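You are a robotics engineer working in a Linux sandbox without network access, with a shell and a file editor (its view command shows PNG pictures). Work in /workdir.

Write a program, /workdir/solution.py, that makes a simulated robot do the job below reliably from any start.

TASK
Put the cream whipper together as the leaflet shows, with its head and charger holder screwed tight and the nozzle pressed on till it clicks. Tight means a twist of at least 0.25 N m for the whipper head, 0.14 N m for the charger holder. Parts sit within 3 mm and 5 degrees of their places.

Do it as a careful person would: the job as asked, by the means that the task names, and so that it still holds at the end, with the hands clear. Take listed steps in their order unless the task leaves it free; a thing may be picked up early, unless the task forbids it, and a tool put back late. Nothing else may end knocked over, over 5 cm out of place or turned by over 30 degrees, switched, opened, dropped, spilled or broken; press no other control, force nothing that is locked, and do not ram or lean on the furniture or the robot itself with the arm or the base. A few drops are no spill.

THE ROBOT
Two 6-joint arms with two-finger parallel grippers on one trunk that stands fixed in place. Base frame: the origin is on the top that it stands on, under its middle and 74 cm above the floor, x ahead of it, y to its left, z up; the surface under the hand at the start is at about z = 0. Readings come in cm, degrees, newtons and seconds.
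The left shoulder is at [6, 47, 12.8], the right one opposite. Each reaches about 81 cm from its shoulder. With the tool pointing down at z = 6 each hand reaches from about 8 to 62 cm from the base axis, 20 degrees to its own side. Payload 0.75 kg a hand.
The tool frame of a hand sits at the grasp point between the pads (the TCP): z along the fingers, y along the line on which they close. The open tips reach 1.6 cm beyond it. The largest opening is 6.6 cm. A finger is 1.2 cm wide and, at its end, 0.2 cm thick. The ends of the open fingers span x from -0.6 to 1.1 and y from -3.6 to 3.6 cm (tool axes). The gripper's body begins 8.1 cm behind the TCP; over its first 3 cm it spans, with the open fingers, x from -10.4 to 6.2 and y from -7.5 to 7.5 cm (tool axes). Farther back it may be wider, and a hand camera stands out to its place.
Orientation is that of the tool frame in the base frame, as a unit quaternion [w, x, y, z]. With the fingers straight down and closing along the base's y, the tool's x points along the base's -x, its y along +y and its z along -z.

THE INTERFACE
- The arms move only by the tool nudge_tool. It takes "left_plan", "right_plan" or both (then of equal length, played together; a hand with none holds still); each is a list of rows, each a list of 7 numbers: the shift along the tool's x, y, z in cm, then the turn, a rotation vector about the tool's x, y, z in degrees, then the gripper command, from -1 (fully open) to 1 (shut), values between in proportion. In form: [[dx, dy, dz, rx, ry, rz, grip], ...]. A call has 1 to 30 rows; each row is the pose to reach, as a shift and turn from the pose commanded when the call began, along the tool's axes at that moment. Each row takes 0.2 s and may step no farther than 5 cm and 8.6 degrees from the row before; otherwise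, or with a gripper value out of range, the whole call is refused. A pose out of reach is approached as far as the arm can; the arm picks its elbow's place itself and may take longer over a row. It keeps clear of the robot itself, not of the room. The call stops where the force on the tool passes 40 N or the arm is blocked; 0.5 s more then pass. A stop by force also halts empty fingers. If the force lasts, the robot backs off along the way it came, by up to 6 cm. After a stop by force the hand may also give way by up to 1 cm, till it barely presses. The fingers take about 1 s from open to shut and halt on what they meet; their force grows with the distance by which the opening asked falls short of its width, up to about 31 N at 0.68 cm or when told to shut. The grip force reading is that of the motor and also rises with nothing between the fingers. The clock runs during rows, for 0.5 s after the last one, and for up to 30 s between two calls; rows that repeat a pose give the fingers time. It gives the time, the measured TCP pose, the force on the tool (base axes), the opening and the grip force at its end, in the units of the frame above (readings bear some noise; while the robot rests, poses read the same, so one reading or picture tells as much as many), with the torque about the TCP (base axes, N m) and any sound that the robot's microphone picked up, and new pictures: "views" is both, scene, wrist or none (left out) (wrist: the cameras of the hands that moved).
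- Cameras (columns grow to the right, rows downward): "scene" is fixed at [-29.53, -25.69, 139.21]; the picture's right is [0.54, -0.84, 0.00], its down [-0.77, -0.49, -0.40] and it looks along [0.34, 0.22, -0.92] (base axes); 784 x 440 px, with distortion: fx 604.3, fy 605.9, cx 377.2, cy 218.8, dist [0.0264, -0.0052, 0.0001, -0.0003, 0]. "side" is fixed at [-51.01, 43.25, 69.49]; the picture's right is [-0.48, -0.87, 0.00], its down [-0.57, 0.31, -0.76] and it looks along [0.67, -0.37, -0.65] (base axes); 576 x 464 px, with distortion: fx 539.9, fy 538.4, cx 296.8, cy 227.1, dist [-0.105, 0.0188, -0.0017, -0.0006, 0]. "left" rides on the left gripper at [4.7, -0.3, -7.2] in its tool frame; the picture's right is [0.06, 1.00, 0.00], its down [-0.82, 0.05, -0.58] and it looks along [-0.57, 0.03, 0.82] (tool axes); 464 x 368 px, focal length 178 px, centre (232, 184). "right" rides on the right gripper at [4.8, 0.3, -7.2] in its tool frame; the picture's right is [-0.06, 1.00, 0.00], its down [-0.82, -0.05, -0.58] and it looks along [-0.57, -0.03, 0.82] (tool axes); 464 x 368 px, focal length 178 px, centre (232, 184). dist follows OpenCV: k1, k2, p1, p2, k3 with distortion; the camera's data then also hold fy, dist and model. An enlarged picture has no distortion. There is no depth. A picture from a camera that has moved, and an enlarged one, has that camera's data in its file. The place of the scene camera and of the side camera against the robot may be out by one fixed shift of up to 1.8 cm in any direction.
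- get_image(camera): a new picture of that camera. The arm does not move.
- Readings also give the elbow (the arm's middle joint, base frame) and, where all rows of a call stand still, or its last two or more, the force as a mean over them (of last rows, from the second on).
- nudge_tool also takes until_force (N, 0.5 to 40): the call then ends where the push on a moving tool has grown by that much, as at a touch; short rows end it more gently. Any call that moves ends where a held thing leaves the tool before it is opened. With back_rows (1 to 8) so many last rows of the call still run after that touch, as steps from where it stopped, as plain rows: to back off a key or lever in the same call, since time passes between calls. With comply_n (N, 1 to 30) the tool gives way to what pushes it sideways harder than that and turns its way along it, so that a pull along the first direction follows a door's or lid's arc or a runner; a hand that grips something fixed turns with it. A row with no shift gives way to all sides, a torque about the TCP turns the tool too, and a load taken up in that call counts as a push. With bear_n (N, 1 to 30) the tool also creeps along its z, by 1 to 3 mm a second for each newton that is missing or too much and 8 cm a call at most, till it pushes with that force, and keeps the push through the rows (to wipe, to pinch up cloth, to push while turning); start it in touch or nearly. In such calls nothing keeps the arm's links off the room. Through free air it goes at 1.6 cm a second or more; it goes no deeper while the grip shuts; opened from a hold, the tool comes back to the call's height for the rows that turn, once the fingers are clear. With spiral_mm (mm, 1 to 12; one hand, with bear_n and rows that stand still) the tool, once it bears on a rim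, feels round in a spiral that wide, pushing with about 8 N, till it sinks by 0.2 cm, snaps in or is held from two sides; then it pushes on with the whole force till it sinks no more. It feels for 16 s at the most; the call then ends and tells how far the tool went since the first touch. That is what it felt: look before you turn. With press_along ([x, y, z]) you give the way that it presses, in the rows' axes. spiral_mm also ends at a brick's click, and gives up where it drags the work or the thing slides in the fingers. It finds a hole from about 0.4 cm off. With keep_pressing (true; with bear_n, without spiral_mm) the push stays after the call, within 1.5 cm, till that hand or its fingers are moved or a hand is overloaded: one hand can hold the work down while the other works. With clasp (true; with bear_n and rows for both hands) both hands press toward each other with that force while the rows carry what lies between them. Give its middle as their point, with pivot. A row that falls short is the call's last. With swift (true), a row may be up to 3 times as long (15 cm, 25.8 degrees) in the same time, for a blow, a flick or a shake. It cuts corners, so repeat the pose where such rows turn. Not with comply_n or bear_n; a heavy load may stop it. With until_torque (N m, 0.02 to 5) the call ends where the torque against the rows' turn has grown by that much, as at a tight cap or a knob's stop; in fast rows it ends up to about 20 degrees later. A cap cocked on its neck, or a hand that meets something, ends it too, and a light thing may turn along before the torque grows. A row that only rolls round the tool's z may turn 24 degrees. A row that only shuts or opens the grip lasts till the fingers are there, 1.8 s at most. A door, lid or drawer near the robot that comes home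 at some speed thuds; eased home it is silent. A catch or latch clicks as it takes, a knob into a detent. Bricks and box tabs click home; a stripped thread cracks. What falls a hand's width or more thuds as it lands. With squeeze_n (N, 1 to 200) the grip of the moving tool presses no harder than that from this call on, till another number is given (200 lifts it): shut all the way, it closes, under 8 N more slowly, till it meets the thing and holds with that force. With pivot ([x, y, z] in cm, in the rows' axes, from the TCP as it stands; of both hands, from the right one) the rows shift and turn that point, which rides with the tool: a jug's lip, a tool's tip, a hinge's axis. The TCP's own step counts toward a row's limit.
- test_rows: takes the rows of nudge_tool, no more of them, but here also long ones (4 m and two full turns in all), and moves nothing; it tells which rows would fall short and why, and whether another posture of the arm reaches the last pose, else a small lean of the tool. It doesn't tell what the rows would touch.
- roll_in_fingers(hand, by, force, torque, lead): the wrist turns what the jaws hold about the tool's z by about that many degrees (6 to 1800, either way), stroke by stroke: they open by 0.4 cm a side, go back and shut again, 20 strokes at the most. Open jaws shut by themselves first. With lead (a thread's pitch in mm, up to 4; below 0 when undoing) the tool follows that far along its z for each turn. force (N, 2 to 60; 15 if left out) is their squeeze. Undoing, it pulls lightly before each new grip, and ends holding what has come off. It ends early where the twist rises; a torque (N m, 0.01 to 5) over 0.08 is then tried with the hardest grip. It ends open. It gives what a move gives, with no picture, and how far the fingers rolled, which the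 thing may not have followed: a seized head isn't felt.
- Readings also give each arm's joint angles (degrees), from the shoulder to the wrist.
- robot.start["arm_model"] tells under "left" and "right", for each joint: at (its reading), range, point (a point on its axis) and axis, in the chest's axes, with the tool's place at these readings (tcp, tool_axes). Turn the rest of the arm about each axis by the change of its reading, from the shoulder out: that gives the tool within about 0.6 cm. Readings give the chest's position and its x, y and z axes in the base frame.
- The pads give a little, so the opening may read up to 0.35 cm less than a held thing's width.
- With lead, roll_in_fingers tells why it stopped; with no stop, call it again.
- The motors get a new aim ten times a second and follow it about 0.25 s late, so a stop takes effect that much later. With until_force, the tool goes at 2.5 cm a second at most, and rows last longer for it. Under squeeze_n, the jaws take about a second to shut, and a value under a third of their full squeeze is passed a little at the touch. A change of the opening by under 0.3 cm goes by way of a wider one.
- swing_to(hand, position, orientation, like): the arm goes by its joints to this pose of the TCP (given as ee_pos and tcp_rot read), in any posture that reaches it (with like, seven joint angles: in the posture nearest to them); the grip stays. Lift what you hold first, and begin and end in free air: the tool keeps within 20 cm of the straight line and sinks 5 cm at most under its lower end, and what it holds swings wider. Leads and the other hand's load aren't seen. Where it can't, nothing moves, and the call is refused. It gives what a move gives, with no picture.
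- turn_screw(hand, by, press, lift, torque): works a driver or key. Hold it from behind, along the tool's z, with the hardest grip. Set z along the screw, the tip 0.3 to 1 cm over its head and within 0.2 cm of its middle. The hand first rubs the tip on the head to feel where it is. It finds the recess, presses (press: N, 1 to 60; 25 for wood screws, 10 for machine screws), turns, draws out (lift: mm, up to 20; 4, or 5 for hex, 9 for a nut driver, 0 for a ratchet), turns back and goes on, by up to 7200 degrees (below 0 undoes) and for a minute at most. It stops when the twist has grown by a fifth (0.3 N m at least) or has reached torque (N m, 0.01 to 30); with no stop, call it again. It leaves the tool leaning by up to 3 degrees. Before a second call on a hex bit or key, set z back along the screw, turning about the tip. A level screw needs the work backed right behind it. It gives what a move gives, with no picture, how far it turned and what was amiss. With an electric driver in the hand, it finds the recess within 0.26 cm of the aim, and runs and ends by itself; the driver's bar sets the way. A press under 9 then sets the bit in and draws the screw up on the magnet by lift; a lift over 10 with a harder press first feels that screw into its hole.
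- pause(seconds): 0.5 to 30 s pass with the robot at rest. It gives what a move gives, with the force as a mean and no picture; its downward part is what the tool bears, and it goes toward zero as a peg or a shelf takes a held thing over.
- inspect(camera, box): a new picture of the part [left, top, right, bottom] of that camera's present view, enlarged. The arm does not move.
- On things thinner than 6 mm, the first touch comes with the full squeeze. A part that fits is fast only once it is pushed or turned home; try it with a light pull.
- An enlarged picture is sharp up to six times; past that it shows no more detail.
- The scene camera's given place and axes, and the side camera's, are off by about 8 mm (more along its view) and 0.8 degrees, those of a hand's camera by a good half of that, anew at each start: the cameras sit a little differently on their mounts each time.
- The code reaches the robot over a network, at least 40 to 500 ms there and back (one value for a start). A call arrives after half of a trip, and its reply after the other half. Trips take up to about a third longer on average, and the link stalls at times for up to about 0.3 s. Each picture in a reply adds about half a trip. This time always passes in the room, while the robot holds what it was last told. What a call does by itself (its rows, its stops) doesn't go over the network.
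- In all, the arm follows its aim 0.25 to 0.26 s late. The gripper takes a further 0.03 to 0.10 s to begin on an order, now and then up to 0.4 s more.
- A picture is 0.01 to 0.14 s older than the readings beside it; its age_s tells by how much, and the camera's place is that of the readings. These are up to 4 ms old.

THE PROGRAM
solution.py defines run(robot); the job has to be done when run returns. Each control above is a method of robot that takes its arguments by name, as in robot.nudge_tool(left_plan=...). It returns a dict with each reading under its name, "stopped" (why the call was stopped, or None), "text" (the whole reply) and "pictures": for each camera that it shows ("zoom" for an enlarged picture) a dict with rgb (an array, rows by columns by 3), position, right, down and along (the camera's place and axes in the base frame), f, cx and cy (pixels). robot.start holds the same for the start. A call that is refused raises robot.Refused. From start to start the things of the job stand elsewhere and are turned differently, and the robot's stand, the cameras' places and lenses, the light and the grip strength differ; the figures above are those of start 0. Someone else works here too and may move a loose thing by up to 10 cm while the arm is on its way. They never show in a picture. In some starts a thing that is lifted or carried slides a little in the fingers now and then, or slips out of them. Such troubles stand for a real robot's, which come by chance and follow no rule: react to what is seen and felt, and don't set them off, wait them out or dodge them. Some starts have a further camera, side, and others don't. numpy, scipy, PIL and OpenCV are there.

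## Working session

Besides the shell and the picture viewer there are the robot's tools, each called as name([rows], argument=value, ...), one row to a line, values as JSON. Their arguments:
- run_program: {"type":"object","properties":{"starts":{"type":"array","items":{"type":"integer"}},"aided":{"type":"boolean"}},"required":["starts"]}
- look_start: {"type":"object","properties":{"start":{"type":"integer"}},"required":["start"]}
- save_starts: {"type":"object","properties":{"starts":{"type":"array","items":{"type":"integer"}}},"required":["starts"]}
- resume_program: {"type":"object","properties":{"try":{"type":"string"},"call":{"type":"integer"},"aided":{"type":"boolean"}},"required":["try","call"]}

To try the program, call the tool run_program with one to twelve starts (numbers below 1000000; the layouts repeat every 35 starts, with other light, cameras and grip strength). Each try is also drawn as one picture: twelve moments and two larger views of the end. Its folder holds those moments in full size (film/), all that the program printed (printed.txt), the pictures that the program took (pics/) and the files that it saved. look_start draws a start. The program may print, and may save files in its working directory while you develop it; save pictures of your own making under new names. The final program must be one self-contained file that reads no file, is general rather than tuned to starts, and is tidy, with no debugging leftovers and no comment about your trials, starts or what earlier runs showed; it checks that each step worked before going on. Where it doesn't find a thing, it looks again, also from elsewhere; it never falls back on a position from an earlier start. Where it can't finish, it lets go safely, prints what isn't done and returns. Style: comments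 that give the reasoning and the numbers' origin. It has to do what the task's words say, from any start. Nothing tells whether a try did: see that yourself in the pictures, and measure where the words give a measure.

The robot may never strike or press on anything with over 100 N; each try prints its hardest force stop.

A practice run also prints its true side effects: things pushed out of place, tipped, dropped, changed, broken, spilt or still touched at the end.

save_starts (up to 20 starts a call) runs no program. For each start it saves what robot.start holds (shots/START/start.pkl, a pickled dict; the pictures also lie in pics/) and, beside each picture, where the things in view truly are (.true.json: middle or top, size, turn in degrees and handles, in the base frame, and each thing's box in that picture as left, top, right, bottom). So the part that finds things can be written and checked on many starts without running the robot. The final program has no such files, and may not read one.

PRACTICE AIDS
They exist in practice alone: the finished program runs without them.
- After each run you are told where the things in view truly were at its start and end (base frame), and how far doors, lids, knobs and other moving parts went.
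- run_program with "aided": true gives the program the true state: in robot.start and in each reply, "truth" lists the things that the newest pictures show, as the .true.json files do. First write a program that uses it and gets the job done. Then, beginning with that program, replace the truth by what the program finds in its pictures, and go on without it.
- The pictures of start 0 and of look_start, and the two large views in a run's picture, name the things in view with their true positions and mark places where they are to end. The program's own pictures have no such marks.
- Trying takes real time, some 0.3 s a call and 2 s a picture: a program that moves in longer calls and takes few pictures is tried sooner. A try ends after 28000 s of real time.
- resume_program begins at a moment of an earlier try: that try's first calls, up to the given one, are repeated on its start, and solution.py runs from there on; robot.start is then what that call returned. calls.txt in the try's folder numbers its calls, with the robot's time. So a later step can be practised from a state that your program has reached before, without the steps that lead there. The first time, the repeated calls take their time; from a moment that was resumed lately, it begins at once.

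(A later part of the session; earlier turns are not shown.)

```bash
cd /workdir; cat src/a_math.py src/b_vision.py
```

```text
import copy
import heapq
from collections import namedtuple

import cv2
import numpy as np
from scipy import ndimage
from scipy.linalg import block_diag
from scipy.optimize import least_squares
from scipy.spatial import ConvexHull
from scipy.spatial.transform import Rotation

UP = np.array([0.0, 0.0, 1.0])


# ---------------------------------------------------------------- poses (cm, degrees)

def vec(*v):
    return np.array(v, float)


def unit(v):
    return v / np.maximum(np.linalg.norm(v, axis=-1, keepdims=True), 1e-9)


def norm(v):
    return float(np.linalg.norm(v))


def turn(v):
    """Rotation matrix of a rotation vector in degrees."""
    return cv2.Rodrigues(np.radians(np.asarray(v, float)))[0]


def turn_of(R):
    return np.degrees(cv2.Rodrigues(R)[0].ravel())


def spin(angle):
    return turn([0, 0, angle])


def pitch(angle):
    return turn([0, angle, 0])


def between(a, b):
    """The shortest rotation that takes direction a to direction b."""
    axis = np.cross(unit(a), unit(b))
    return turn(unit(axis) * np.degrees(np.arctan2(norm(axis), unit(a) @ unit(b))))


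def angle_between(a, b):
    return float(np.degrees(np.arccos(np.clip(unit(a) @ unit(b), -1, 1))))


def bearing(v):
    return float(np.degrees(np.arctan2(v[1], v[0])))


def wrap(angle, period=360.0):
    return (angle + period / 2) % period - period / 2


class Pose:
    """A rigid placement; a @ b chains two of them, a(points) maps points."""

    def __init__(self, p=(0, 0, 0), R=np.eye(3)):
        self.p, self.R = np.array(p, float), np.array(R, float)

    def __matmul__(self, other):
        return Pose(self(other.p), self.R @ other.R)

    def __call__(self, points):
        return np.asarray(points, float) @ self.R.T + self.p

    def inv(self):
        return Pose(-self.R.T @ self.p, self.R.T)

    def moved(self, shift, rotation=(0, 0, 0)):
        """Shifted and turned about its own origin, both given in the outer axes."""
        return Pose(self.p + shift, turn(rotation) @ self.R)

    @property
    def axis(self):
        return self.R[:, 2]

    @property
    def yaw(self):
        return bearing(self.R[:, 0])


# ---------------------------------------------------------------- pictures and outlines

def grid(xs, ys):
    return np.stack(np.meshgrid(xs, ys, [0.0], indexing="ij"), -1).reshape(-1, 3)


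TABLE = grid(np.arange(-4, 25), np.arange(-35, 36))  # between the arms' bases there is mostly bare table


class View:
    """A picture and its camera. Edges are sought in two channels: brightness and warmth (red against blue)."""

    def __init__(self, picture, pose=None):
        self.rgb = picture["rgb"]
        self.h, self.w = self.rgb.shape[:2]
        axes = np.c_[picture["right"], picture["down"], picture["along"]]
        self.given = Pose(picture["position"], Rotation.from_matrix(axes).as_matrix())
        self.pose = pose or self.given
        self.f = vec(picture["f"], picture.get("fy", picture["f"]))
        self.centre = vec(picture["cx"], picture["cy"]) - 0.5  # array indices name pixel centres
        self.k = list(picture.get("dist", (0, 0)))[:2]
        self.covers = []  # (shape, pose) of what is known to stand in the way, such as the fingers
        self._slopes, self._tints = {}, None

    def pixels(self, points):
        q = self.pose.inv()(points)
        xy = q[..., :2] / np.maximum(q[..., 2:], 0.5)
        r2 = np.minimum((xy ** 2).sum(-1, keepdims=True), 1.0)
        return self.centre + self.f * xy * (1 + self.k[0] * r2 + self.k[1] * r2 ** 2)

    def rays(self, pixels):
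        xy = raw = (np.asarray(pixels, float) - self.centre) / self.f
        for _ in range(4 if any(self.k) else 0):
            r2 = (xy ** 2).sum(-1, keepdims=True)
            xy = raw / (1 + self.k[0] * r2 + self.k[1] * r2 ** 2)
        return np.concatenate([xy, np.ones_like(xy[..., :1])], -1) @ self.pose.R.T

    def on_level(self, pixels, z):
        """Where the pixels' rays meet the level plane at height z."""
        d = self.rays(pixels)
        return self.pose.p + d * ((z - self.pose.p[2]) / np.minimum(d[..., 2], -1e-3))[..., None]

    def scale(self, point):
        """Pixels per cm at a point."""
        return self.f[0] / max((point - self.pose.p) @ self.pose.axis, 1.0)

    def inside(self, uv, margin=2):
        return ((uv[..., 0] > margin) & (uv[..., 0] < self.w - 1 - margin)
                & (uv[..., 1] > margin) & (uv[..., 1] < self.h - 1 - margin))

    def sample(self, image, points):
        """The values of a picture-sized map where points (n, m, 3) show; NaN outside the picture."""
        uv = self.pixels(points).astype(np.float32)
        uv[(points - self.pose.p) @ self.pose.axis < 1] = -9
        return np.concatenate([cv2.remap(image, part[..., 0], part[..., 1], cv2.INTER_LINEAR, borderValue=np.nan)
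                               for part in np.array_split(uv, len(uv) // 30000 + 1)])  # OpenCV's limit on rows

    def tint(self, name):
        """How much each pixel has a colour (0 to 1). Colours count from the table's, which cancels light and cast."""
        if self._tints is None:
            rgb = np.log(cv2.GaussianBlur(self.rgb.astype(np.float32), (0, 0), 0.7) + 4)
            warm, light = rgb[..., 0] - rgb[..., 2], rgb.mean(2)
            w, l = (self.sample(image, TABLE[None])[0] for image in (warm, light))
            seen = np.isfinite(w)
            w, l = (w[seen], l[seen]) if seen.sum() > 100 else (warm[::4, ::4].ravel(), light[::4, ::4].ravel())
            table = (l > np.percentile(l, 85) - 0.5) & (w > np.percentile(w, 80) - 0.1)  # light and warm, unlike the floor
            warm, light = warm - np.median(w[table]), light - np.median(l[table])

            def ramp(x, zero, one):
                return np.clip((x - zero) / (one - zero), 0, 1)

            # Measured against the table (log of red over blue, log of brightness): gasket -1.1, -0.2; charger
            # 1.1, -0.9; block 0.5, -0.2; holder -0.25, -1.2; head -0.3, 0.45; nozzle -0.14, 0; bottle's mouth -0.2, -2.
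            dark, blue = ramp(light, -0.35, -0.8), ramp(warm, -0.5, -0.8)
            self._tints = dict(blue=blue, gold=ramp(warm, 0.3, 0.8), dark=dark * ramp(warm, 0.4, 0.2),
                               wood=ramp(warm, 0.1, 0.3), pale=ramp(warm, -0.01, -0.14) * (1 - dark) * (1 - blue),
                               paper=ramp(warm, -0.02, -0.08) * (1 - dark), table=ramp(np.abs(warm), 0.13, 0.07) * (1 - dark))
        return self._tints[name]

    def slopes(self, blur):
        """Gradients (brightness u, v, warmth u, v), scaled so that a step reads as its relative height."""
        if blur not in self._slopes:
            rgb = self.rgb.astype(np.float32)
            grey = cv2.GaussianBlur(rgb.mean(2), (0, 0), blur)
            floor = 0.25 * np.percentile(grey, 75) + 4  # keeps the grain of dark areas from counting
            warm = cv2.GaussianBlur(rgb[..., 0] - rgb[..., 2], (0, 0), blur) / (grey + floor)
            level = cv2.GaussianBlur(grey, (0, 0), 2 * blur + 1) + floor
            gain = 2.5 * np.hypot(blur, 0.8) / 8
            self._slopes[blur] = gain * np.dstack([
                cv2.Sobel(grey, -1, 1, 0) / level, cv2.Sobel(grey, -1, 0, 1) / level,
                cv2.Sobel(warm, -1, 1, 0), cv2.Sobel(warm, -1, 0, 1)])
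        return self._slopes[blur]

    def edge_strength(self, uv, normal, cue, blur):
        """How well pixels uv (n, m, 2) show an edge with these normals (n, 2) and cues (n, 2)."""
        uv = uv.astype(np.float32)
        g = cv2.remap(self.slopes(blur), uv[..., 0], uv[..., 1], cv2.INTER_LINEAR)
        nu, nv = normal[:, :1], normal[:, 1:]
        across = np.stack([g[..., 0] * nu + g[..., 1] * nv, g[..., 2] * nu + g[..., 3] * nv])
        along = np.stack([g[..., 1] * nu - g[..., 0] * nv, g[..., 3] * nu - g[..., 2] * nv])
        w = cue.T[:, :, None]
        signed = (w * across).sum(0) - np.abs((w * along).sum(0))
        either = np.hypot(*across) - np.hypot(*along)
        return np.maximum(np.where(cue.any(1)[:, None], signed, either), 0)


# What changes on crossing an edge outward, as weights on (brightness, warmth).
ANY, LIGHTER, DARKER = (0, 0), (1, 0), (-1, 0)
FROM_BLUE, TO_BLUE, FROM_WHITE, FROM_GREY = (0, 0.7), (0, -0.7), (-0.6, 2), (1.5, 1.5)


class Shape:
    """A part as turned solids plus the marked edges that show well in a picture."""

    def __init__(self, solids, rings=(), lines=(), blocks=(), colour=None):
        # solid: (centre xy, closed profile [(r, z)] running outward, up and back in, cue or None, z range)
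        # ring: (centre xy, r, z, cue); line: (start, end, outward, cue); block: (pose, half sizes)
        self.solids = [(vec(*c, 0), np.array(p, float), cue, span) for c, p, cue, span in solids]
        # colour: (tint, points that have it, points that have not), in a frame whose x points toward the camera
        self.rings, self.lines, self.blocks, self.colour = rings, lines, blocks, colour
        self.round = not lines
        self.height = max([p[:, 1].max() for _, p, _, _ in self.solids], default=0.0)
        self.radius = max([p[:, 0].max() + norm(c) for c, p, _, _ in self.solids], default=1.0)
        self.middle = vec(0, 0, self.height / 2)
        self.sections = []
        for _, profile, _, _ in self.solids:  # cross-sections at 0.2 mm, shaved so that an edge can't hide itself
            both = np.r_[profile, profile[::-1] * (-1, 1)]
            mask = np.zeros((int(self.height * 50) + 10, 400), np.uint8)
            cv2.fillPoly(mask, [np.int32(np.round(both * 50)) + (200, 5)], 1)
            self.sections.append(cv2.erode(mask, np.ones((3, 3), np.uint8))[:, 200:] > 0)

    def contains(self, q):
        hit = np.zeros(q.shape[:-1], bool)
        for (c, _, _, _), section in zip(self.solids, self.sections):
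            i = np.clip(np.round(q[..., 2] * 50).astype(int) + 5, 0, len(section) - 1)
            j = np.minimum(np.round(np.hypot(q[..., 0] - c[0], q[..., 1] - c[1]) * 50).astype(int), 199)
            hit |= section[i, j]
        for pose, half in self.blocks:
            hit |= (np.abs(pose.inv()(q)) < np.array(half) - 0.03).all(-1)
        return hit

    def hides(self, points, eye):
        """Which points (own frame) this shape hides from the eye."""
        d = unit(eye - points)
        reach = np.hypot(self.radius, self.height / 2) + 1.5
        start = np.maximum(((self.middle - points) * d).sum(1) - reach, 0.06)
        t = start[:, None] + 2 * reach * np.linspace(0, 1, 70) ** 1.5
        return self.contains(points[:, None] + t[..., None] * d[:, None]).any(1)

    def outline(self, eye, step):
        """Rows (point, tangent, outward, cue, edge number) of the edges seen from the eye, in the own frame."""
        rows = []

        def add(points, tangent, outward, cue, number):
            n = len(points)
            rows.append(np.c_[points, np.broadcast_to(tangent, (n, 3)), np.broadcast_to(outward, (n, 3)),
                              np.broadcast_to(cue, (n, 2)), np.full(n, number)])

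        def circle(r):
            a = np.linspace(0, 2 * np.pi, max(10, int(2 * np.pi * r / step)), endpoint=False)
            return np.c_[np.cos(a), np.sin(a), 0 * a], np.c_[-np.sin(a), np.cos(a), 0 * a]

        def spaced(a, b):
            n = max(1, int(round(norm(b - a) / step)))
            return a + (b - a) * ((np.arange(n) + 0.5) / n)[:, None]

        for number, (c, r, z, cue) in enumerate(self.rings):
            radial, tangent = circle(r)
            add(vec(*c, z) + r * radial, tangent, radial, cue, number)
        for number, (a, b, outward, cue) in enumerate(self.lines, 50):
            add(spaced(a, b), unit(b - a), outward, cue, number)
        for index, (c, profile, cue, span) in enumerate(self.solids):
            if cue is None:
                continue
            e = eye - c
            rho, phi = max(np.hypot(e[0], e[1]), 1e-6), np.arctan2(e[1], e[0])
            normals = unit(np.diff(profile, axis=0))[:, ::-1] * (1, -1)
            for i, ((r, z), (nr, nz)) in enumerate(zip(profile, normals)):
                r2, z2 = profile[i + 1]
                number = 100 * (index + 1) + i
                if i and r > 0 and span[0] <= z <= span[1]:  # a corner is outline where one of its faces turns away
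                    radial, tangent = circle(r)
                    mr, mz = normals[i - 1]
                    lean = radial @ e - r
                    keep = (mr * lean + mz * (e[2] - z)) * (nr * lean + nz * (e[2] - z)) < 0
                    if mr * nz - mz * nr > 0 and keep.any():
                        add((c + z * UP + r * radial)[keep], tangent[keep],
                            ((nr + mr) * radial + (nz + mz) * UP)[keep], cue, number)
                cosine = (nr * r + nz * (z - e[2])) / (nr * rho) if nr > 0.05 else 2
                if abs(cosine) < 1 and span[0] <= min(z, z2) and max(z, z2) <= span[1]:
                    for a in (phi + np.arccos(cosine), phi - np.arccos(cosine)):  # the two grazing lines of a cone
                        radial = vec(np.cos(a), np.sin(a), 0)
                        p, q = c + r * radial + z * UP, c + r2 * radial + z2 * UP
                        add(spaced(p, q), unit(q - p), nr * radial + nz * UP, cue, number + 50)
        rows = np.concatenate(rows) if rows else np.zeros((0, 12))
        return rows[~self.hides(rows[:, :3], eye)]


class Outline:
    """The edges of a placed shape that a view should show."""

    def __init__(self, view, shape, pose, others=(), spacing=4.0, clip=True):
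        step = np.clip(spacing / view.scale(pose(shape.middle)), 0.06, 0.7)
        rows = shape.outline(pose.inv()(view.pose.p), step)
        self.total = max(len(rows), 1)
        points = pose(rows[:, :3])
        keep = (points - view.pose.p) @ view.pose.axis > 1
        for other, place in [*others, *view.covers]:
            keep &= ~other.hides(place.inv()(points), place.inv()(view.pose.p))
        uv = view.pixels(points)
        if clip:
            keep &= view.inside(uv)
        rows, self.points, self.uv = rows[keep], points[keep], uv[keep]
        self.local, self.cue, self.number = rows[:, :3], rows[:, 9:11], rows[:, 11].astype(int)
        tangent = view.pixels(self.points + 0.01 * rows[:, 3:6] @ pose.R.T) - self.uv
        outward = view.pixels(self.points + 0.01 * rows[:, 6:9] @ pose.R.T) - self.uv
        normal = unit(tangent[:, ::-1] * (1, -1))
        self.normal = normal * np.where((normal * outward).sum(1) < 0, -1, 1)[:, None]
        self.view = view

    def __len__(self):
        return len(self.uv)

    def offsets(self, reach):
        """For each point the distance (px, outward) to the likeliest edge within reach, and the trust in it."""
        blur = 0.8 if reach < 5 else 1.5
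        t = np.arange(-1.5 * reach - 1, 1.5 * reach + 1.01, 0.5)
        s = self.view.edge_strength(self.uv[:, None] + t[:, None] * self.normal[:, None], self.normal, self.cue, blur)
        peak = np.zeros(s.shape, bool)
        peak[:, 1:-1] = (s[:, 1:-1] >= s[:, :-2]) & (s[:, 1:-1] > s[:, 2:])
        merit = peak * s ** 2 / (s ** 2 + 0.12 ** 2)
        best = np.clip((merit * np.exp(-0.5 * (t / reach) ** 2)).argmax(1), 2, len(t) - 3)
        n = np.arange(len(s))
        left, mid, right = s[n, best - 2], s[n, best], s[n, best + 2]
        shift = np.clip(0.5 * (right - left) / np.maximum(2 * mid - left - right, 1e-6), -0.5, 0.5)
        return t[best] + shift, merit[n, best]

    def best_shift(self, reach, blur=1.5):
        """The shift in the picture (px) that lays the outline best on edges, and its merit (0 to 1)."""
        axis = np.arange(-reach, reach + 0.01, max(blur, reach / 45))
        shifts = np.stack(np.meshgrid(axis, axis), -1).reshape(-1, 2)
        pick = slice(None, None, max(1, len(self) // 120))
        s = self.view.edge_strength(self.uv[pick, None] + shifts, self.normal[pick], self.cue[pick], blur)
        merit = (s / (s + 0.1)).mean(0) * (1 - 0.1 * (shifts ** 2).sum(1) / reach ** 2)
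        return shifts[merit.argmax()], float(merit.max())

    def sensitivity(self, origin):
        """Outward pixel motion per cm of shift and per degree of turn about the origin (n, 6)."""
        d = np.stack([((self.view.pixels(self.points + 0.01 * e) - self.uv) * self.normal).sum(1) / 0.01
                      for e in np.eye(3)], 1)
        return np.c_[d, np.radians(np.cross(self.points - origin, d))]


def fit(view, shape, pose, loose, reach=0.0, others=(), origin=None, depths=(0,)):
    """Lay a shape on the picture's edges, starting from a guess.

    loose: how far the guess may be out (shifts in cm, then turns in degrees about the origin, in the outer axes).
    reach: pixels within which the outline is first sought as a whole, at each of the depths (cm farther away).
    """
    origin = shape.middle if origin is None else origin
    loose = np.asarray(loose, float)
    outline = Outline(view, shape, pose, others)
    if len(outline) < 8:
        return Fit(view, shape, pose, outline)
    moved, best = np.zeros(6), -1
    for depth in depths if reach else ():
        away = depth * unit(pose(origin) - view.pose.p)
        outline = Outline(view, shape, pose.moved(away), others)
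        shift, merit = outline.best_shift(reach, 1.5 if view.scale(pose.p) * shape.radius > 15 else 0.8)
        if merit > best:
            J = outline.sensitivity(pose(origin))[:, :3]
            across = np.linalg.solve(J.T @ J + np.diag(loose[:3] ** -2.0) * 10, J.T @ (outline.normal @ shift))
            moved[:3], best = away + across, merit
    pose = pose.moved(moved[:3])
    widest = np.clip(0.17 * view.scale(pose.p), 2.0, 8.0)
    for window in np.geomspace(widest, 1.5, 6):
        outline = Outline(view, shape, pose, others, spacing=np.clip(view.scale(pose.p) / 8, 1.5, 4))
        if len(outline) < 8:
            break
        gaps, trust = outline.offsets(window)
        J = outline.sensitivity(pose(origin))
        step = np.zeros(6)
        for _ in range(3):
            w = trust / (1 + ((gaps - J @ step) / (window / 2)) ** 2) * min(1, 60 / len(gaps)) / (window / 3) ** 2
            step = np.linalg.solve(J.T @ (w[:, None] * J) + np.diag(loose ** -2), J.T @ (w * gaps) - moved / loose ** 2)
        moved += step
        centre = pose(origin)
        pose = Pose(centre + step[:3], turn(step[3:]) @ pose.R) @ Pose(-origin)
    return Fit(view, shape, pose, Outline(view, shape, pose, others, spacing=np.clip(view.scale(pose.p) / 8, 1.5, 4)))


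class Fit:
    """A fitted pose; merit is the share of its visible outline that lies on an edge, shown the share that is visible."""

    def __init__(self, view, shape, pose, outline):
        self.view, self.shape, self.pose, self.outline = view, shape, pose, outline
        self.shown, self.merit = len(outline) / outline.total, 0.0
        if len(outline) >= 8:
            slack = 0.6 + 0.02 * view.scale(pose.p)  # the models are good to about 0.2 mm
            self.gaps, trust = outline.offsets(1.5 * slack)
            self.trust = trust / (1 + (self.gaps / slack) ** 4)
            self.merit = float(self.trust.mean())

    def evidence(self):
        """(S, b): the edges say S @ move = b for a small move of the shape about its middle, in units of the error."""
        middle = self.pose(self.shape.middle)
        scale = self.view.scale(middle)
        bias = 0.012 + 0.2 / scale  # cm by which an edge may be misplaced all round
        w = np.sqrt(self.trust * min(1, 30 / len(self.trust))) / (bias * scale)
        Q, S = np.linalg.qr(self.outline.sensitivity(middle) * w[:, None])
        ray = middle - self.view.pose.p
        doubt = np.diag([0.04 ** 2] * 3 + [(0.1 + np.degrees(bias / max(self.shape.height, self.shape.radius))) ** 2] * 3)
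        doubt[:3, :3] += np.outer(ray, ray) * (0.003 + bias / self.shape.radius) ** 2  # size tells depth only roughly
        white = np.linalg.inv(np.linalg.cholesky(np.eye(6) + S @ doubt @ S.T))
        return white @ S, white @ Q.T @ (w * self.gaps)


def colour_match(view, shape, spots, yaw=None):
    """For each spot, how much more of the shape's colour lies where it would stand than around it (up to 1)."""
    x = unit((view.pose.p - spots) * (1, 1, 0)) if yaw is None else np.broadcast_to(spin(yaw)[:, 0], spots.shape)
    frames = np.stack([x, np.cross(UP, x), 0 * x + UP], 1)
    tint, inner, outer = shape.colour

    def share(image, probes):  # what lies outside the picture counts against, once it is more than a third
        values = view.sample(image, spots[:, None] + probes @ frames)
        return np.nansum(values, 1) / np.maximum(np.isfinite(values).sum(1), 0.67 * len(probes))

    return share(view.tint(tint), inner) + share((1 - view.tint(tint)) * (0.4 + 0.6 * view.tint("table")), outer) - 1


def peaks(points, scores, apart, least, count):
    """Indices of the best scores whose points lie apart."""
    scores, found = scores.copy(), []
    while len(scores) and len(found) < count and scores.max() > least:
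        found.append(int(scores.argmax()))
        scores[np.linalg.norm(points - points[found[-1]], axis=1) < apart] = -1
    return found


class Hull:
    """A convex solid. Distances are taken to its faces' planes, which errs on the safe side at edges."""

    def __init__(self, corners):
        self.faces = np.unique(ConvexHull(corners).equations.round(6), axis=0)

    def distance(self, points):
        return (points @ self.faces[:, :3].T + self.faces[:, 3]).max(-1)

    def hides(self, points, eye):
        """Clips each line of sight against the faces; it is hidden if a piece is left."""
        far, near = points @ self.faces[:, :3].T + self.faces[:, 3] + 0.05, self.faces[:, :3] @ eye + self.faces[:, 3] + 0.05
        t = near / np.where(np.abs(near - far) < 1e-9, 1e-9, near - far)
        enter, leave = np.where(near > far, t, 0).max(1), np.where(near > far, 1, t).min(1)
        return np.maximum(enter, 0) < np.minimum(leave, 1)


class Balls:
    """A solid made of balls, given as rows (x, y, z, radius)."""

    def __init__(self, rows):
        self.centres, self.radii = rows[:, :3], rows[:, 3]

    def distance(self, points):
        return (np.linalg.norm(points[..., None, :] - self.centres, axis=-1) - self.radii).min(-1)

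    def hides(self, points, eye):
        c, length = self.centres - eye, np.linalg.norm(points - eye, axis=1, keepdims=True)
        along = (points - eye) @ c.T / length
        return ((along > 0) & (along < length) & ((c ** 2).sum(1) - along ** 2 < self.radii ** 2)).any(1)
```

```bash
cd /workdir; cat src/c_parts.py src/d_kin.py
```

```text
# ---------------------------------------------------------------- the things (cm; measured in enlarged pictures)

MID = (0, 0)
ALL = (-1, 99)
HEAD_TOP, INLET_TOP, STEM_TOP = 2.9, 4.4, 4.13
INLET, STEM = (1.37, 0), (-1.76, 0)


def hoops(*sizes, n=8):
    """Points on level circles (radius, height)."""
    a = np.linspace(0, 2 * np.pi, n, endpoint=False)
    return np.concatenate([np.c_[r * np.cos(a), r * np.sin(a), z + 0 * a] for r, z in sizes])


def halo(r, top, foot=0.0):
    """Points round an upright cylinder's outline for a camera toward +x: before its foot, beside it, past its top."""
    return np.array([p for p in hoops((r, foot)) if p[0] > -0.01] + [p for p in hoops((r, top)) if p[0] < 0.01]
                    + [(0, s * r, foot + f * (top - foot)) for s in (-1, 1) for f in (0.33, 0.67)])


def box(*ranges):
    return np.stack(np.meshgrid(*ranges), -1).reshape(-1, 3).astype(float)


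def edges(corners, cue):
    """The sides of a flat polygon, given counterclockwise, as lines."""
    corners = [vec(*c) for c in corners]
    normal = np.cross(corners[1] - corners[0], corners[2] - corners[1])
    return [(a, b, unit(np.cross(b - a, normal)), cue) for a, b in zip(corners, corners[1:] + corners[:1])]


LEVER = Pose((-1.0, 2.85, 3.85), turn([17, 0, 0])), vec(0.58, 1.45, 0.16)
SQUARE = np.array([(-1, -1, 1), (1, -1, 1), (1, 1, 1), (-1, 1, 1)])

BOTTLE = Shape([(MID, [(0, 0), (3.12, 0), (3.12, 0.95), (3.05, 1.0), (3.05, 9.7), (2.93, 10.25), (2.35, 11.6),
                       (2.35, 13.4), (2.14, 13.4), (2.14, 2), (0, 2)], ANY, (5, 11))],
               [(MID, 2.14, 13.4, LIGHTER), (MID, 2.34, 13.4, DARKER), (MID, 3.12, 0.02, LIGHTER), (MID, 3.05, 1.01, DARKER)],
               colour=("dark", hoops((0.7, 13.4), (1.6, 13.4)), halo(3.7, 13.4, 2)))
FLANK = Shape([(MID, BOTTLE.solids[0][1], ANY, (1, 10))])  # all that a camera beside the bottle sees of it
GASKET = Shape([(MID, [(1.62, 0), (1.85, 0), (2.05, 0.4), (2.05, 0.66), (2.35, 0.66), (2.35, 1.06), (2.3, 1.1),
                       (1.57, 1.1), (1.62, 0)], FROM_BLUE, (0.6, 1.2))],
               [(MID, 1.62, 0.02, TO_BLUE)],
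               colour=("blue", hoops((1.95, 1.1), n=12), np.r_[halo(2.9, 1.1, 0.4), hoops((0.5, 0.5), n=6)]))
HEAD = Shape([(MID, [(0, 0), (2.9, 0), (2.92, HEAD_TOP - 0.16), (2.78, HEAD_TOP), (0, HEAD_TOP)], ANY, ALL),
              (INLET, [(0, 2), (1.04, 2), (1.04, INLET_TOP - 0.1), (0.95, INLET_TOP), (0.7, INLET_TOP),
                       (0.48, INLET_TOP - 0.3), (0.48, 3), (0, 3)], None, ALL),
              (STEM, [(0, 2), (0.43, 2), (0.43, STEM_TOP - 0.15), (0.3, STEM_TOP), (0, STEM_TOP)], None, ALL)],
             [(MID, 2.78, HEAD_TOP, DARKER), (INLET, 0.7, INLET_TOP, LIGHTER), (INLET, 0.95, INLET_TOP, DARKER),
              (INLET, 1.04, 2.98, LIGHTER), (STEM, 0.3, STEM_TOP, DARKER), (STEM, 0.43, 2.98, LIGHTER)],
             edges(LEVER[0](SQUARE * LEVER[1]), LIGHTER), [LEVER],
             colour=("pale", hoops((1.2, HEAD_TOP), (2.4, HEAD_TOP), n=10), halo(3.5, HEAD_TOP)))
CHARGER = Shape([(MID, [(0, 0), (0.4, 0), (0.4, 0.9), (0.87, 1.9), (0.87, 5.6), (0.8, 5.94), (0.62, 6.22), (0.34, 6.41),
                        (0, 6.48)], LIGHTER, ALL)],
                colour=("gold", hoops((0.45, 2), (0.45, 3.7), (0.45, 5.4), n=4), halo(1.4, 6, 1.5)))
HOLDER = Shape([(MID, [(0, 0), (1.44, 0), (1.44, 6.69), (0.95, 7.2), (0, 7.2)], LIGHTER, ALL)],
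               [(MID, 0.93, 7.2, DARKER)],
               colour=("dark", hoops((0.9, 0.3), (0.9, 2.5), (0.9, 4.5), (1.0, 6.6), n=4), halo(2.0, 7)))
NOZZLE = Shape([(MID, [(0, 0), (0.87, 0), (0.79, 1.0), (0.77, 2), (0.77, 2.1), (0, 2.1)], FROM_GREY, (-1, 2)),
                (MID, [(0, 1.9), (0.77, 1.9), (0.77, 2), (0.74, 3.0), (0.46, 4.28), (0.43, 4.4), (0.27, 4.4), (0.27, 3), (0, 3)],
                 FROM_WHITE, (2, 4.3))],
               [(MID, 0.27, 4.4, LIGHTER), (MID, 0.43, 4.4, DARKER)],
               colour=("pale", hoops((0.4, 2.2), (0.4, 3.2), (0.4, 4.2), n=4), halo(1.5, 3.8)))
BLOCK = Shape([(MID, [(0, 0), (2.5, 0), (2.5, 3.2), (0, 3.2)], None, ALL)], [(MID, 1.0, 3.2, LIGHTER)],
              edges(SQUARE * (3, 2.5, 3.2), ANY),
              colour=("wood", hoops((1.6, 3.2), (2.2, 3.2)), halo(4.2, 3.2)))


def on_board(*rows):
    """Points of the leaflet's slanted board from (across, up) in cm; it faces -y."""
    return np.array([(u, -9.65 + 0.48 * v, 0.88 * v) for u, v in rows])


LEAFLET = Shape([], lines=edges(on_board((-21, 0), (21, 0), (21, 30), (-21, 30)), FROM_WHITE),
                colour=("paper", on_board(*[(u, 1) for u in range(-20, 21, 4)], *[(u, v) for u in (-20, 20) for v in (3, 8, 13, 18)]),
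                        on_board(*[(u, -1.3) for u in range(-20, 21, 4)], *[(u, v) for u in (-22.5, 22.5) for v in (0, 1, 2, 8, 12)])))
LEAFLET.middle, LEAFLET.radius, LEAFLET.height = vec(0, -2.5, 13), 22.0, 26.5

# The most telling things come first, so that a search can leave out the places that they take up.
SHAPES = dict(gasket=GASKET, block=BLOCK, charger=CHARGER, bottle=BOTTLE, holder=HOLDER, head=HEAD, nozzle=NOZZLE)
# The score from which a find counts: between the worst of the thing itself and the best of look-alikes.
SURE = dict(gasket=0.3, block=0.38, charger=0.24, bottle=0.2, holder=0.34, head=0.17, nozzle=0.22)

# What an arm has to keep clear of, as convex solids.
HULLS = dict(leaflet=Hull(np.r_[box((-21, 21), (-9.7, 9.7), (0,)), box((-21, 21), (4, 6), (26.5,))]),
             gasket=Hull(hoops((2.4, 0), (2.4, 1.1), n=12)), block=Hull(box((-3, 3), (-2.5, 2.5), (0, 3.2))),
             charger=Hull(hoops((1, 0), (1, 6.5))), holder=Hull(hoops((1.5, 0), (1.5, 7.2))),
             bottle=Hull(hoops((3.2, 0), (3.2, 10), (2.4, 13.4), n=12)), head=Hull(hoops((3, 0), (3, 3), (2.3, 4.4), n=12)),
             lever=Hull(LEVER[0](box((-1, 1), (-1, 1), (-1, 1)) * LEVER[1])), nozzle=Hull(hoops((0.9, 0), (0.6, 4.4))))
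# The robot's own fixed parts: the trunk's foot, pole and head, and each arm's plate, turret and box.
FIXED = [Hull(hoops((4.9, 0), (4.9, 4), (3.7, 10), n=12)),
         Hull(np.r_[hoops((2.3, 10)) + (-1, 0, 0), hoops((2.3, 54)) + (-15.5, 0, 0)]),
         Hull(np.r_[box((-18, -12), (-3, 3), (54,)), box((-16, -7), (-5, 5), (62, 69))]),
         *[Hull(points + (6, y, 0)) for y in (-47, 47)
           for points in (hoops((11, 0), (11, 2)), hoops((7, 0), (7, 16)), box((-21, -7), (-5, 5), (0, 5)))]]

# Tool frame, y counted from a finger's inner face; triangulated from hand pictures at four openings.
TIP, TIP_X = 1.6, 0.33  # the tips end 1.6 cm beyond the TCP; their middle lies a little toward the hand camera
PAD = vec(TIP_X, 0, TIP - 0.2)  # the fingers toe in, so they pinch just behind their ends
FINGER_EDGES = [((0.79, 0.243, 1.39), (1.28, 1.152, -0.82), (1, 0.5, 0.4)),
                ((0.82, -0.01, 1.58), (-0.05, -0.01, 1.585), (0, -1, 1)),
                ((-0.263, 0.0, 1.4), (-2.01, 0.497, -2.955), (-1, -1, 0.3))]
FINGER_HULL = [(0.95, -0.1, 1.75), (-0.3, -0.1, 1.75), (0.95, 0.35, 1.75), (1.75, 0.55, -2.5), (1.85, 2.2, -2.5),
               (2.7, 1.0, -5), (2.7, 3.2, -5), (-2.85, 0.55, -5.4), (2.7, 4.2, -8), (-3.5, 4.2, -8), (-3.5, 0.8, -8)]


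def on_finger(points, opening, side):
    return (np.array(points, float) + (0, opening / 2, 0)) * (1, side, 1)


def finger_edges(opening):
    """The fingers as a shape; fitting it tells how the hand camera sits on the hand."""
    shape = Shape([], lines=[(on_finger(a, opening, s), on_finger(b, opening, s), vec(*out) * (1, s, 1), LIGHTER)
                             for a, b, out in FINGER_EDGES for s in (-1, 1)])
    shape.radius, shape.middle = opening / 2 + 1, vec(0, 0, 0.5)
    return shape


def finger_hulls(opening):
    return [Hull(on_finger(FINGER_HULL, opening, side)) for side in (-1, 1)]


# How a part is held: the height above its foot at which the pads pinch it, how far the tips reach past that, the
# opening that then reads, and the greatest height at which it is still safe after a slide.
Grip = namedtuple("Grip", "height depth width limit")
GRIPS = dict(bottle=Grip(12.3, 0.2, 4.6, 13.0), gasket=Grip(0.88, 0.43, 4.57, 1.5), head=Grip(1.0, 0.2, 5.73, 2.2),
             charger=Grip(4.2, 0.2, 1.59, 5.5), holder=Grip(4.9, 0.2, 2.74, 6.4), nozzle=Grip(2.7, 0.2, 1.31, 3.2))
# Where it goes, in the leaflet's order: on which part and where on that; the heights of its foot above that part's
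# where it passes over everything, begins to enter and comes to rest; and how far aside it must be to let the hand
# camera see the seat.
Seat = namedtuple("Seat", "on at over entry rest aside")
SEATS = dict(gasket=Seat("bottle", MID, 13.4, 13.4, 12.8, 4.2), head=Seat("bottle", MID, 13.9, 13.9, 12.8, 4.4),
             charger=Seat("head", INLET, 4.5, INLET_TOP, 3.0, 2.0), holder=Seat("head", INLET, 9.5, INLET_TOP, 3.8, 2.5),
             nozzle=Seat("head", STEM, 4.5, STEM_TOP, 3.6, 0.0))
# The threads: cm a turn, degrees from resting to seated, N m a degree from there on, and by how much the twist should
# grow, at best and at the least. That is more than the 0.25 and 0.14 N m asked for, as a reading scatters by 0.02.
Thread = namedtuple("Thread", "lead travel slope aim enough")
THREADS = dict(head=Thread(0.3, 1080, 0.065, 0.34, 0.29), holder=Thread(0.2, 1070, 0.02, 0.22, 0.18))


# ---------------------------------------------------------------- arm geometry

# Lengths and joint ranges as in robot.start["arm_model"]. Angles here are: waist, shoulder, elbow, forearm roll,
# wrist pitch, wrist roll, all right-handed (the left arm's readings mirror the three rolls).
SHOULDER = {"left": vec(6, 47, 12.8), "right": vec(6, -47, 12.8)}
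UPPER, FORE, HAND = vec(6, 0, 30), 30.0, 19.97
LOWEST, HIGHEST = vec(-175, -104, 2, -175, -105, -175), vec(175, 70, 178, 175, 126, 175)


def links(side, a):
    """Elbow point, wrist point and tool pose for joint angles a."""
    R = spin(a[0]) @ pitch(a[1])
    elbow = SHOULDER[side] + R @ UPPER
    R = R @ pitch(a[2])
    wrist = elbow + FORE * R[:, 2]
    R = R @ spin(a[3]) @ pitch(a[4]) @ spin(a[5])
    return elbow, wrist, Pose(wrist + HAND * R[:, 2], R)


def joints(side, tool, like):
    """Joint angles (elbow up, wrist most like the given angles) that give this tool pose, or None if too far."""
    w = tool.p - HAND * tool.axis - SHOULDER[side]
    d, upper = norm(w), norm(UPPER)
    if not 8 < d < upper + FORE - 0.01:
        return None
    sight = np.degrees(np.arctan2(np.hypot(w[0], w[1]), w[2]))
    arm = sight - np.degrees(np.arccos((d * d + upper ** 2 - FORE ** 2) / (2 * d * upper)))
    fore = sight + np.degrees(np.arccos((d * d + FORE ** 2 - upper ** 2) / (2 * d * FORE)))
    shoulder = arm - bearing(UPPER[::-2])
    M = (spin(bearing(w)) @ pitch(fore)).T @ tool.R
    bend = np.degrees(np.arccos(np.clip(M[2, 2], -1, 1)))
    twist = bearing(M[:, 2])
    last = bearing(((spin(twist) @ pitch(bend)).T @ M)[:, 0])
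    wrists = [like[3:] + wrap(vec(*wrist) - like[3:]) for wrist in ((twist, bend, last), (twist + 180, -bend, last + 180))]
    wrist = min(wrists, key=lambda v: norm((v - like[3:]) * (1, 2, 0.3)))
    return vec(bearing(w), shoulder, fore - shoulder, *wrist)


def hinges(side, a):
    """A point on each joint's axis and the axis' direction."""
    elbow, wrist, tool = links(side, a)
    across = spin(a[0])[:, 1]
    fore = unit(wrist - elbow)
    points = [SHOULDER[side], SHOULDER[side], elbow, wrist, wrist, wrist]
    return np.array(points), np.array([UP, across, across, fore, turn(fore * a[3]) @ across, tool.axis])
```

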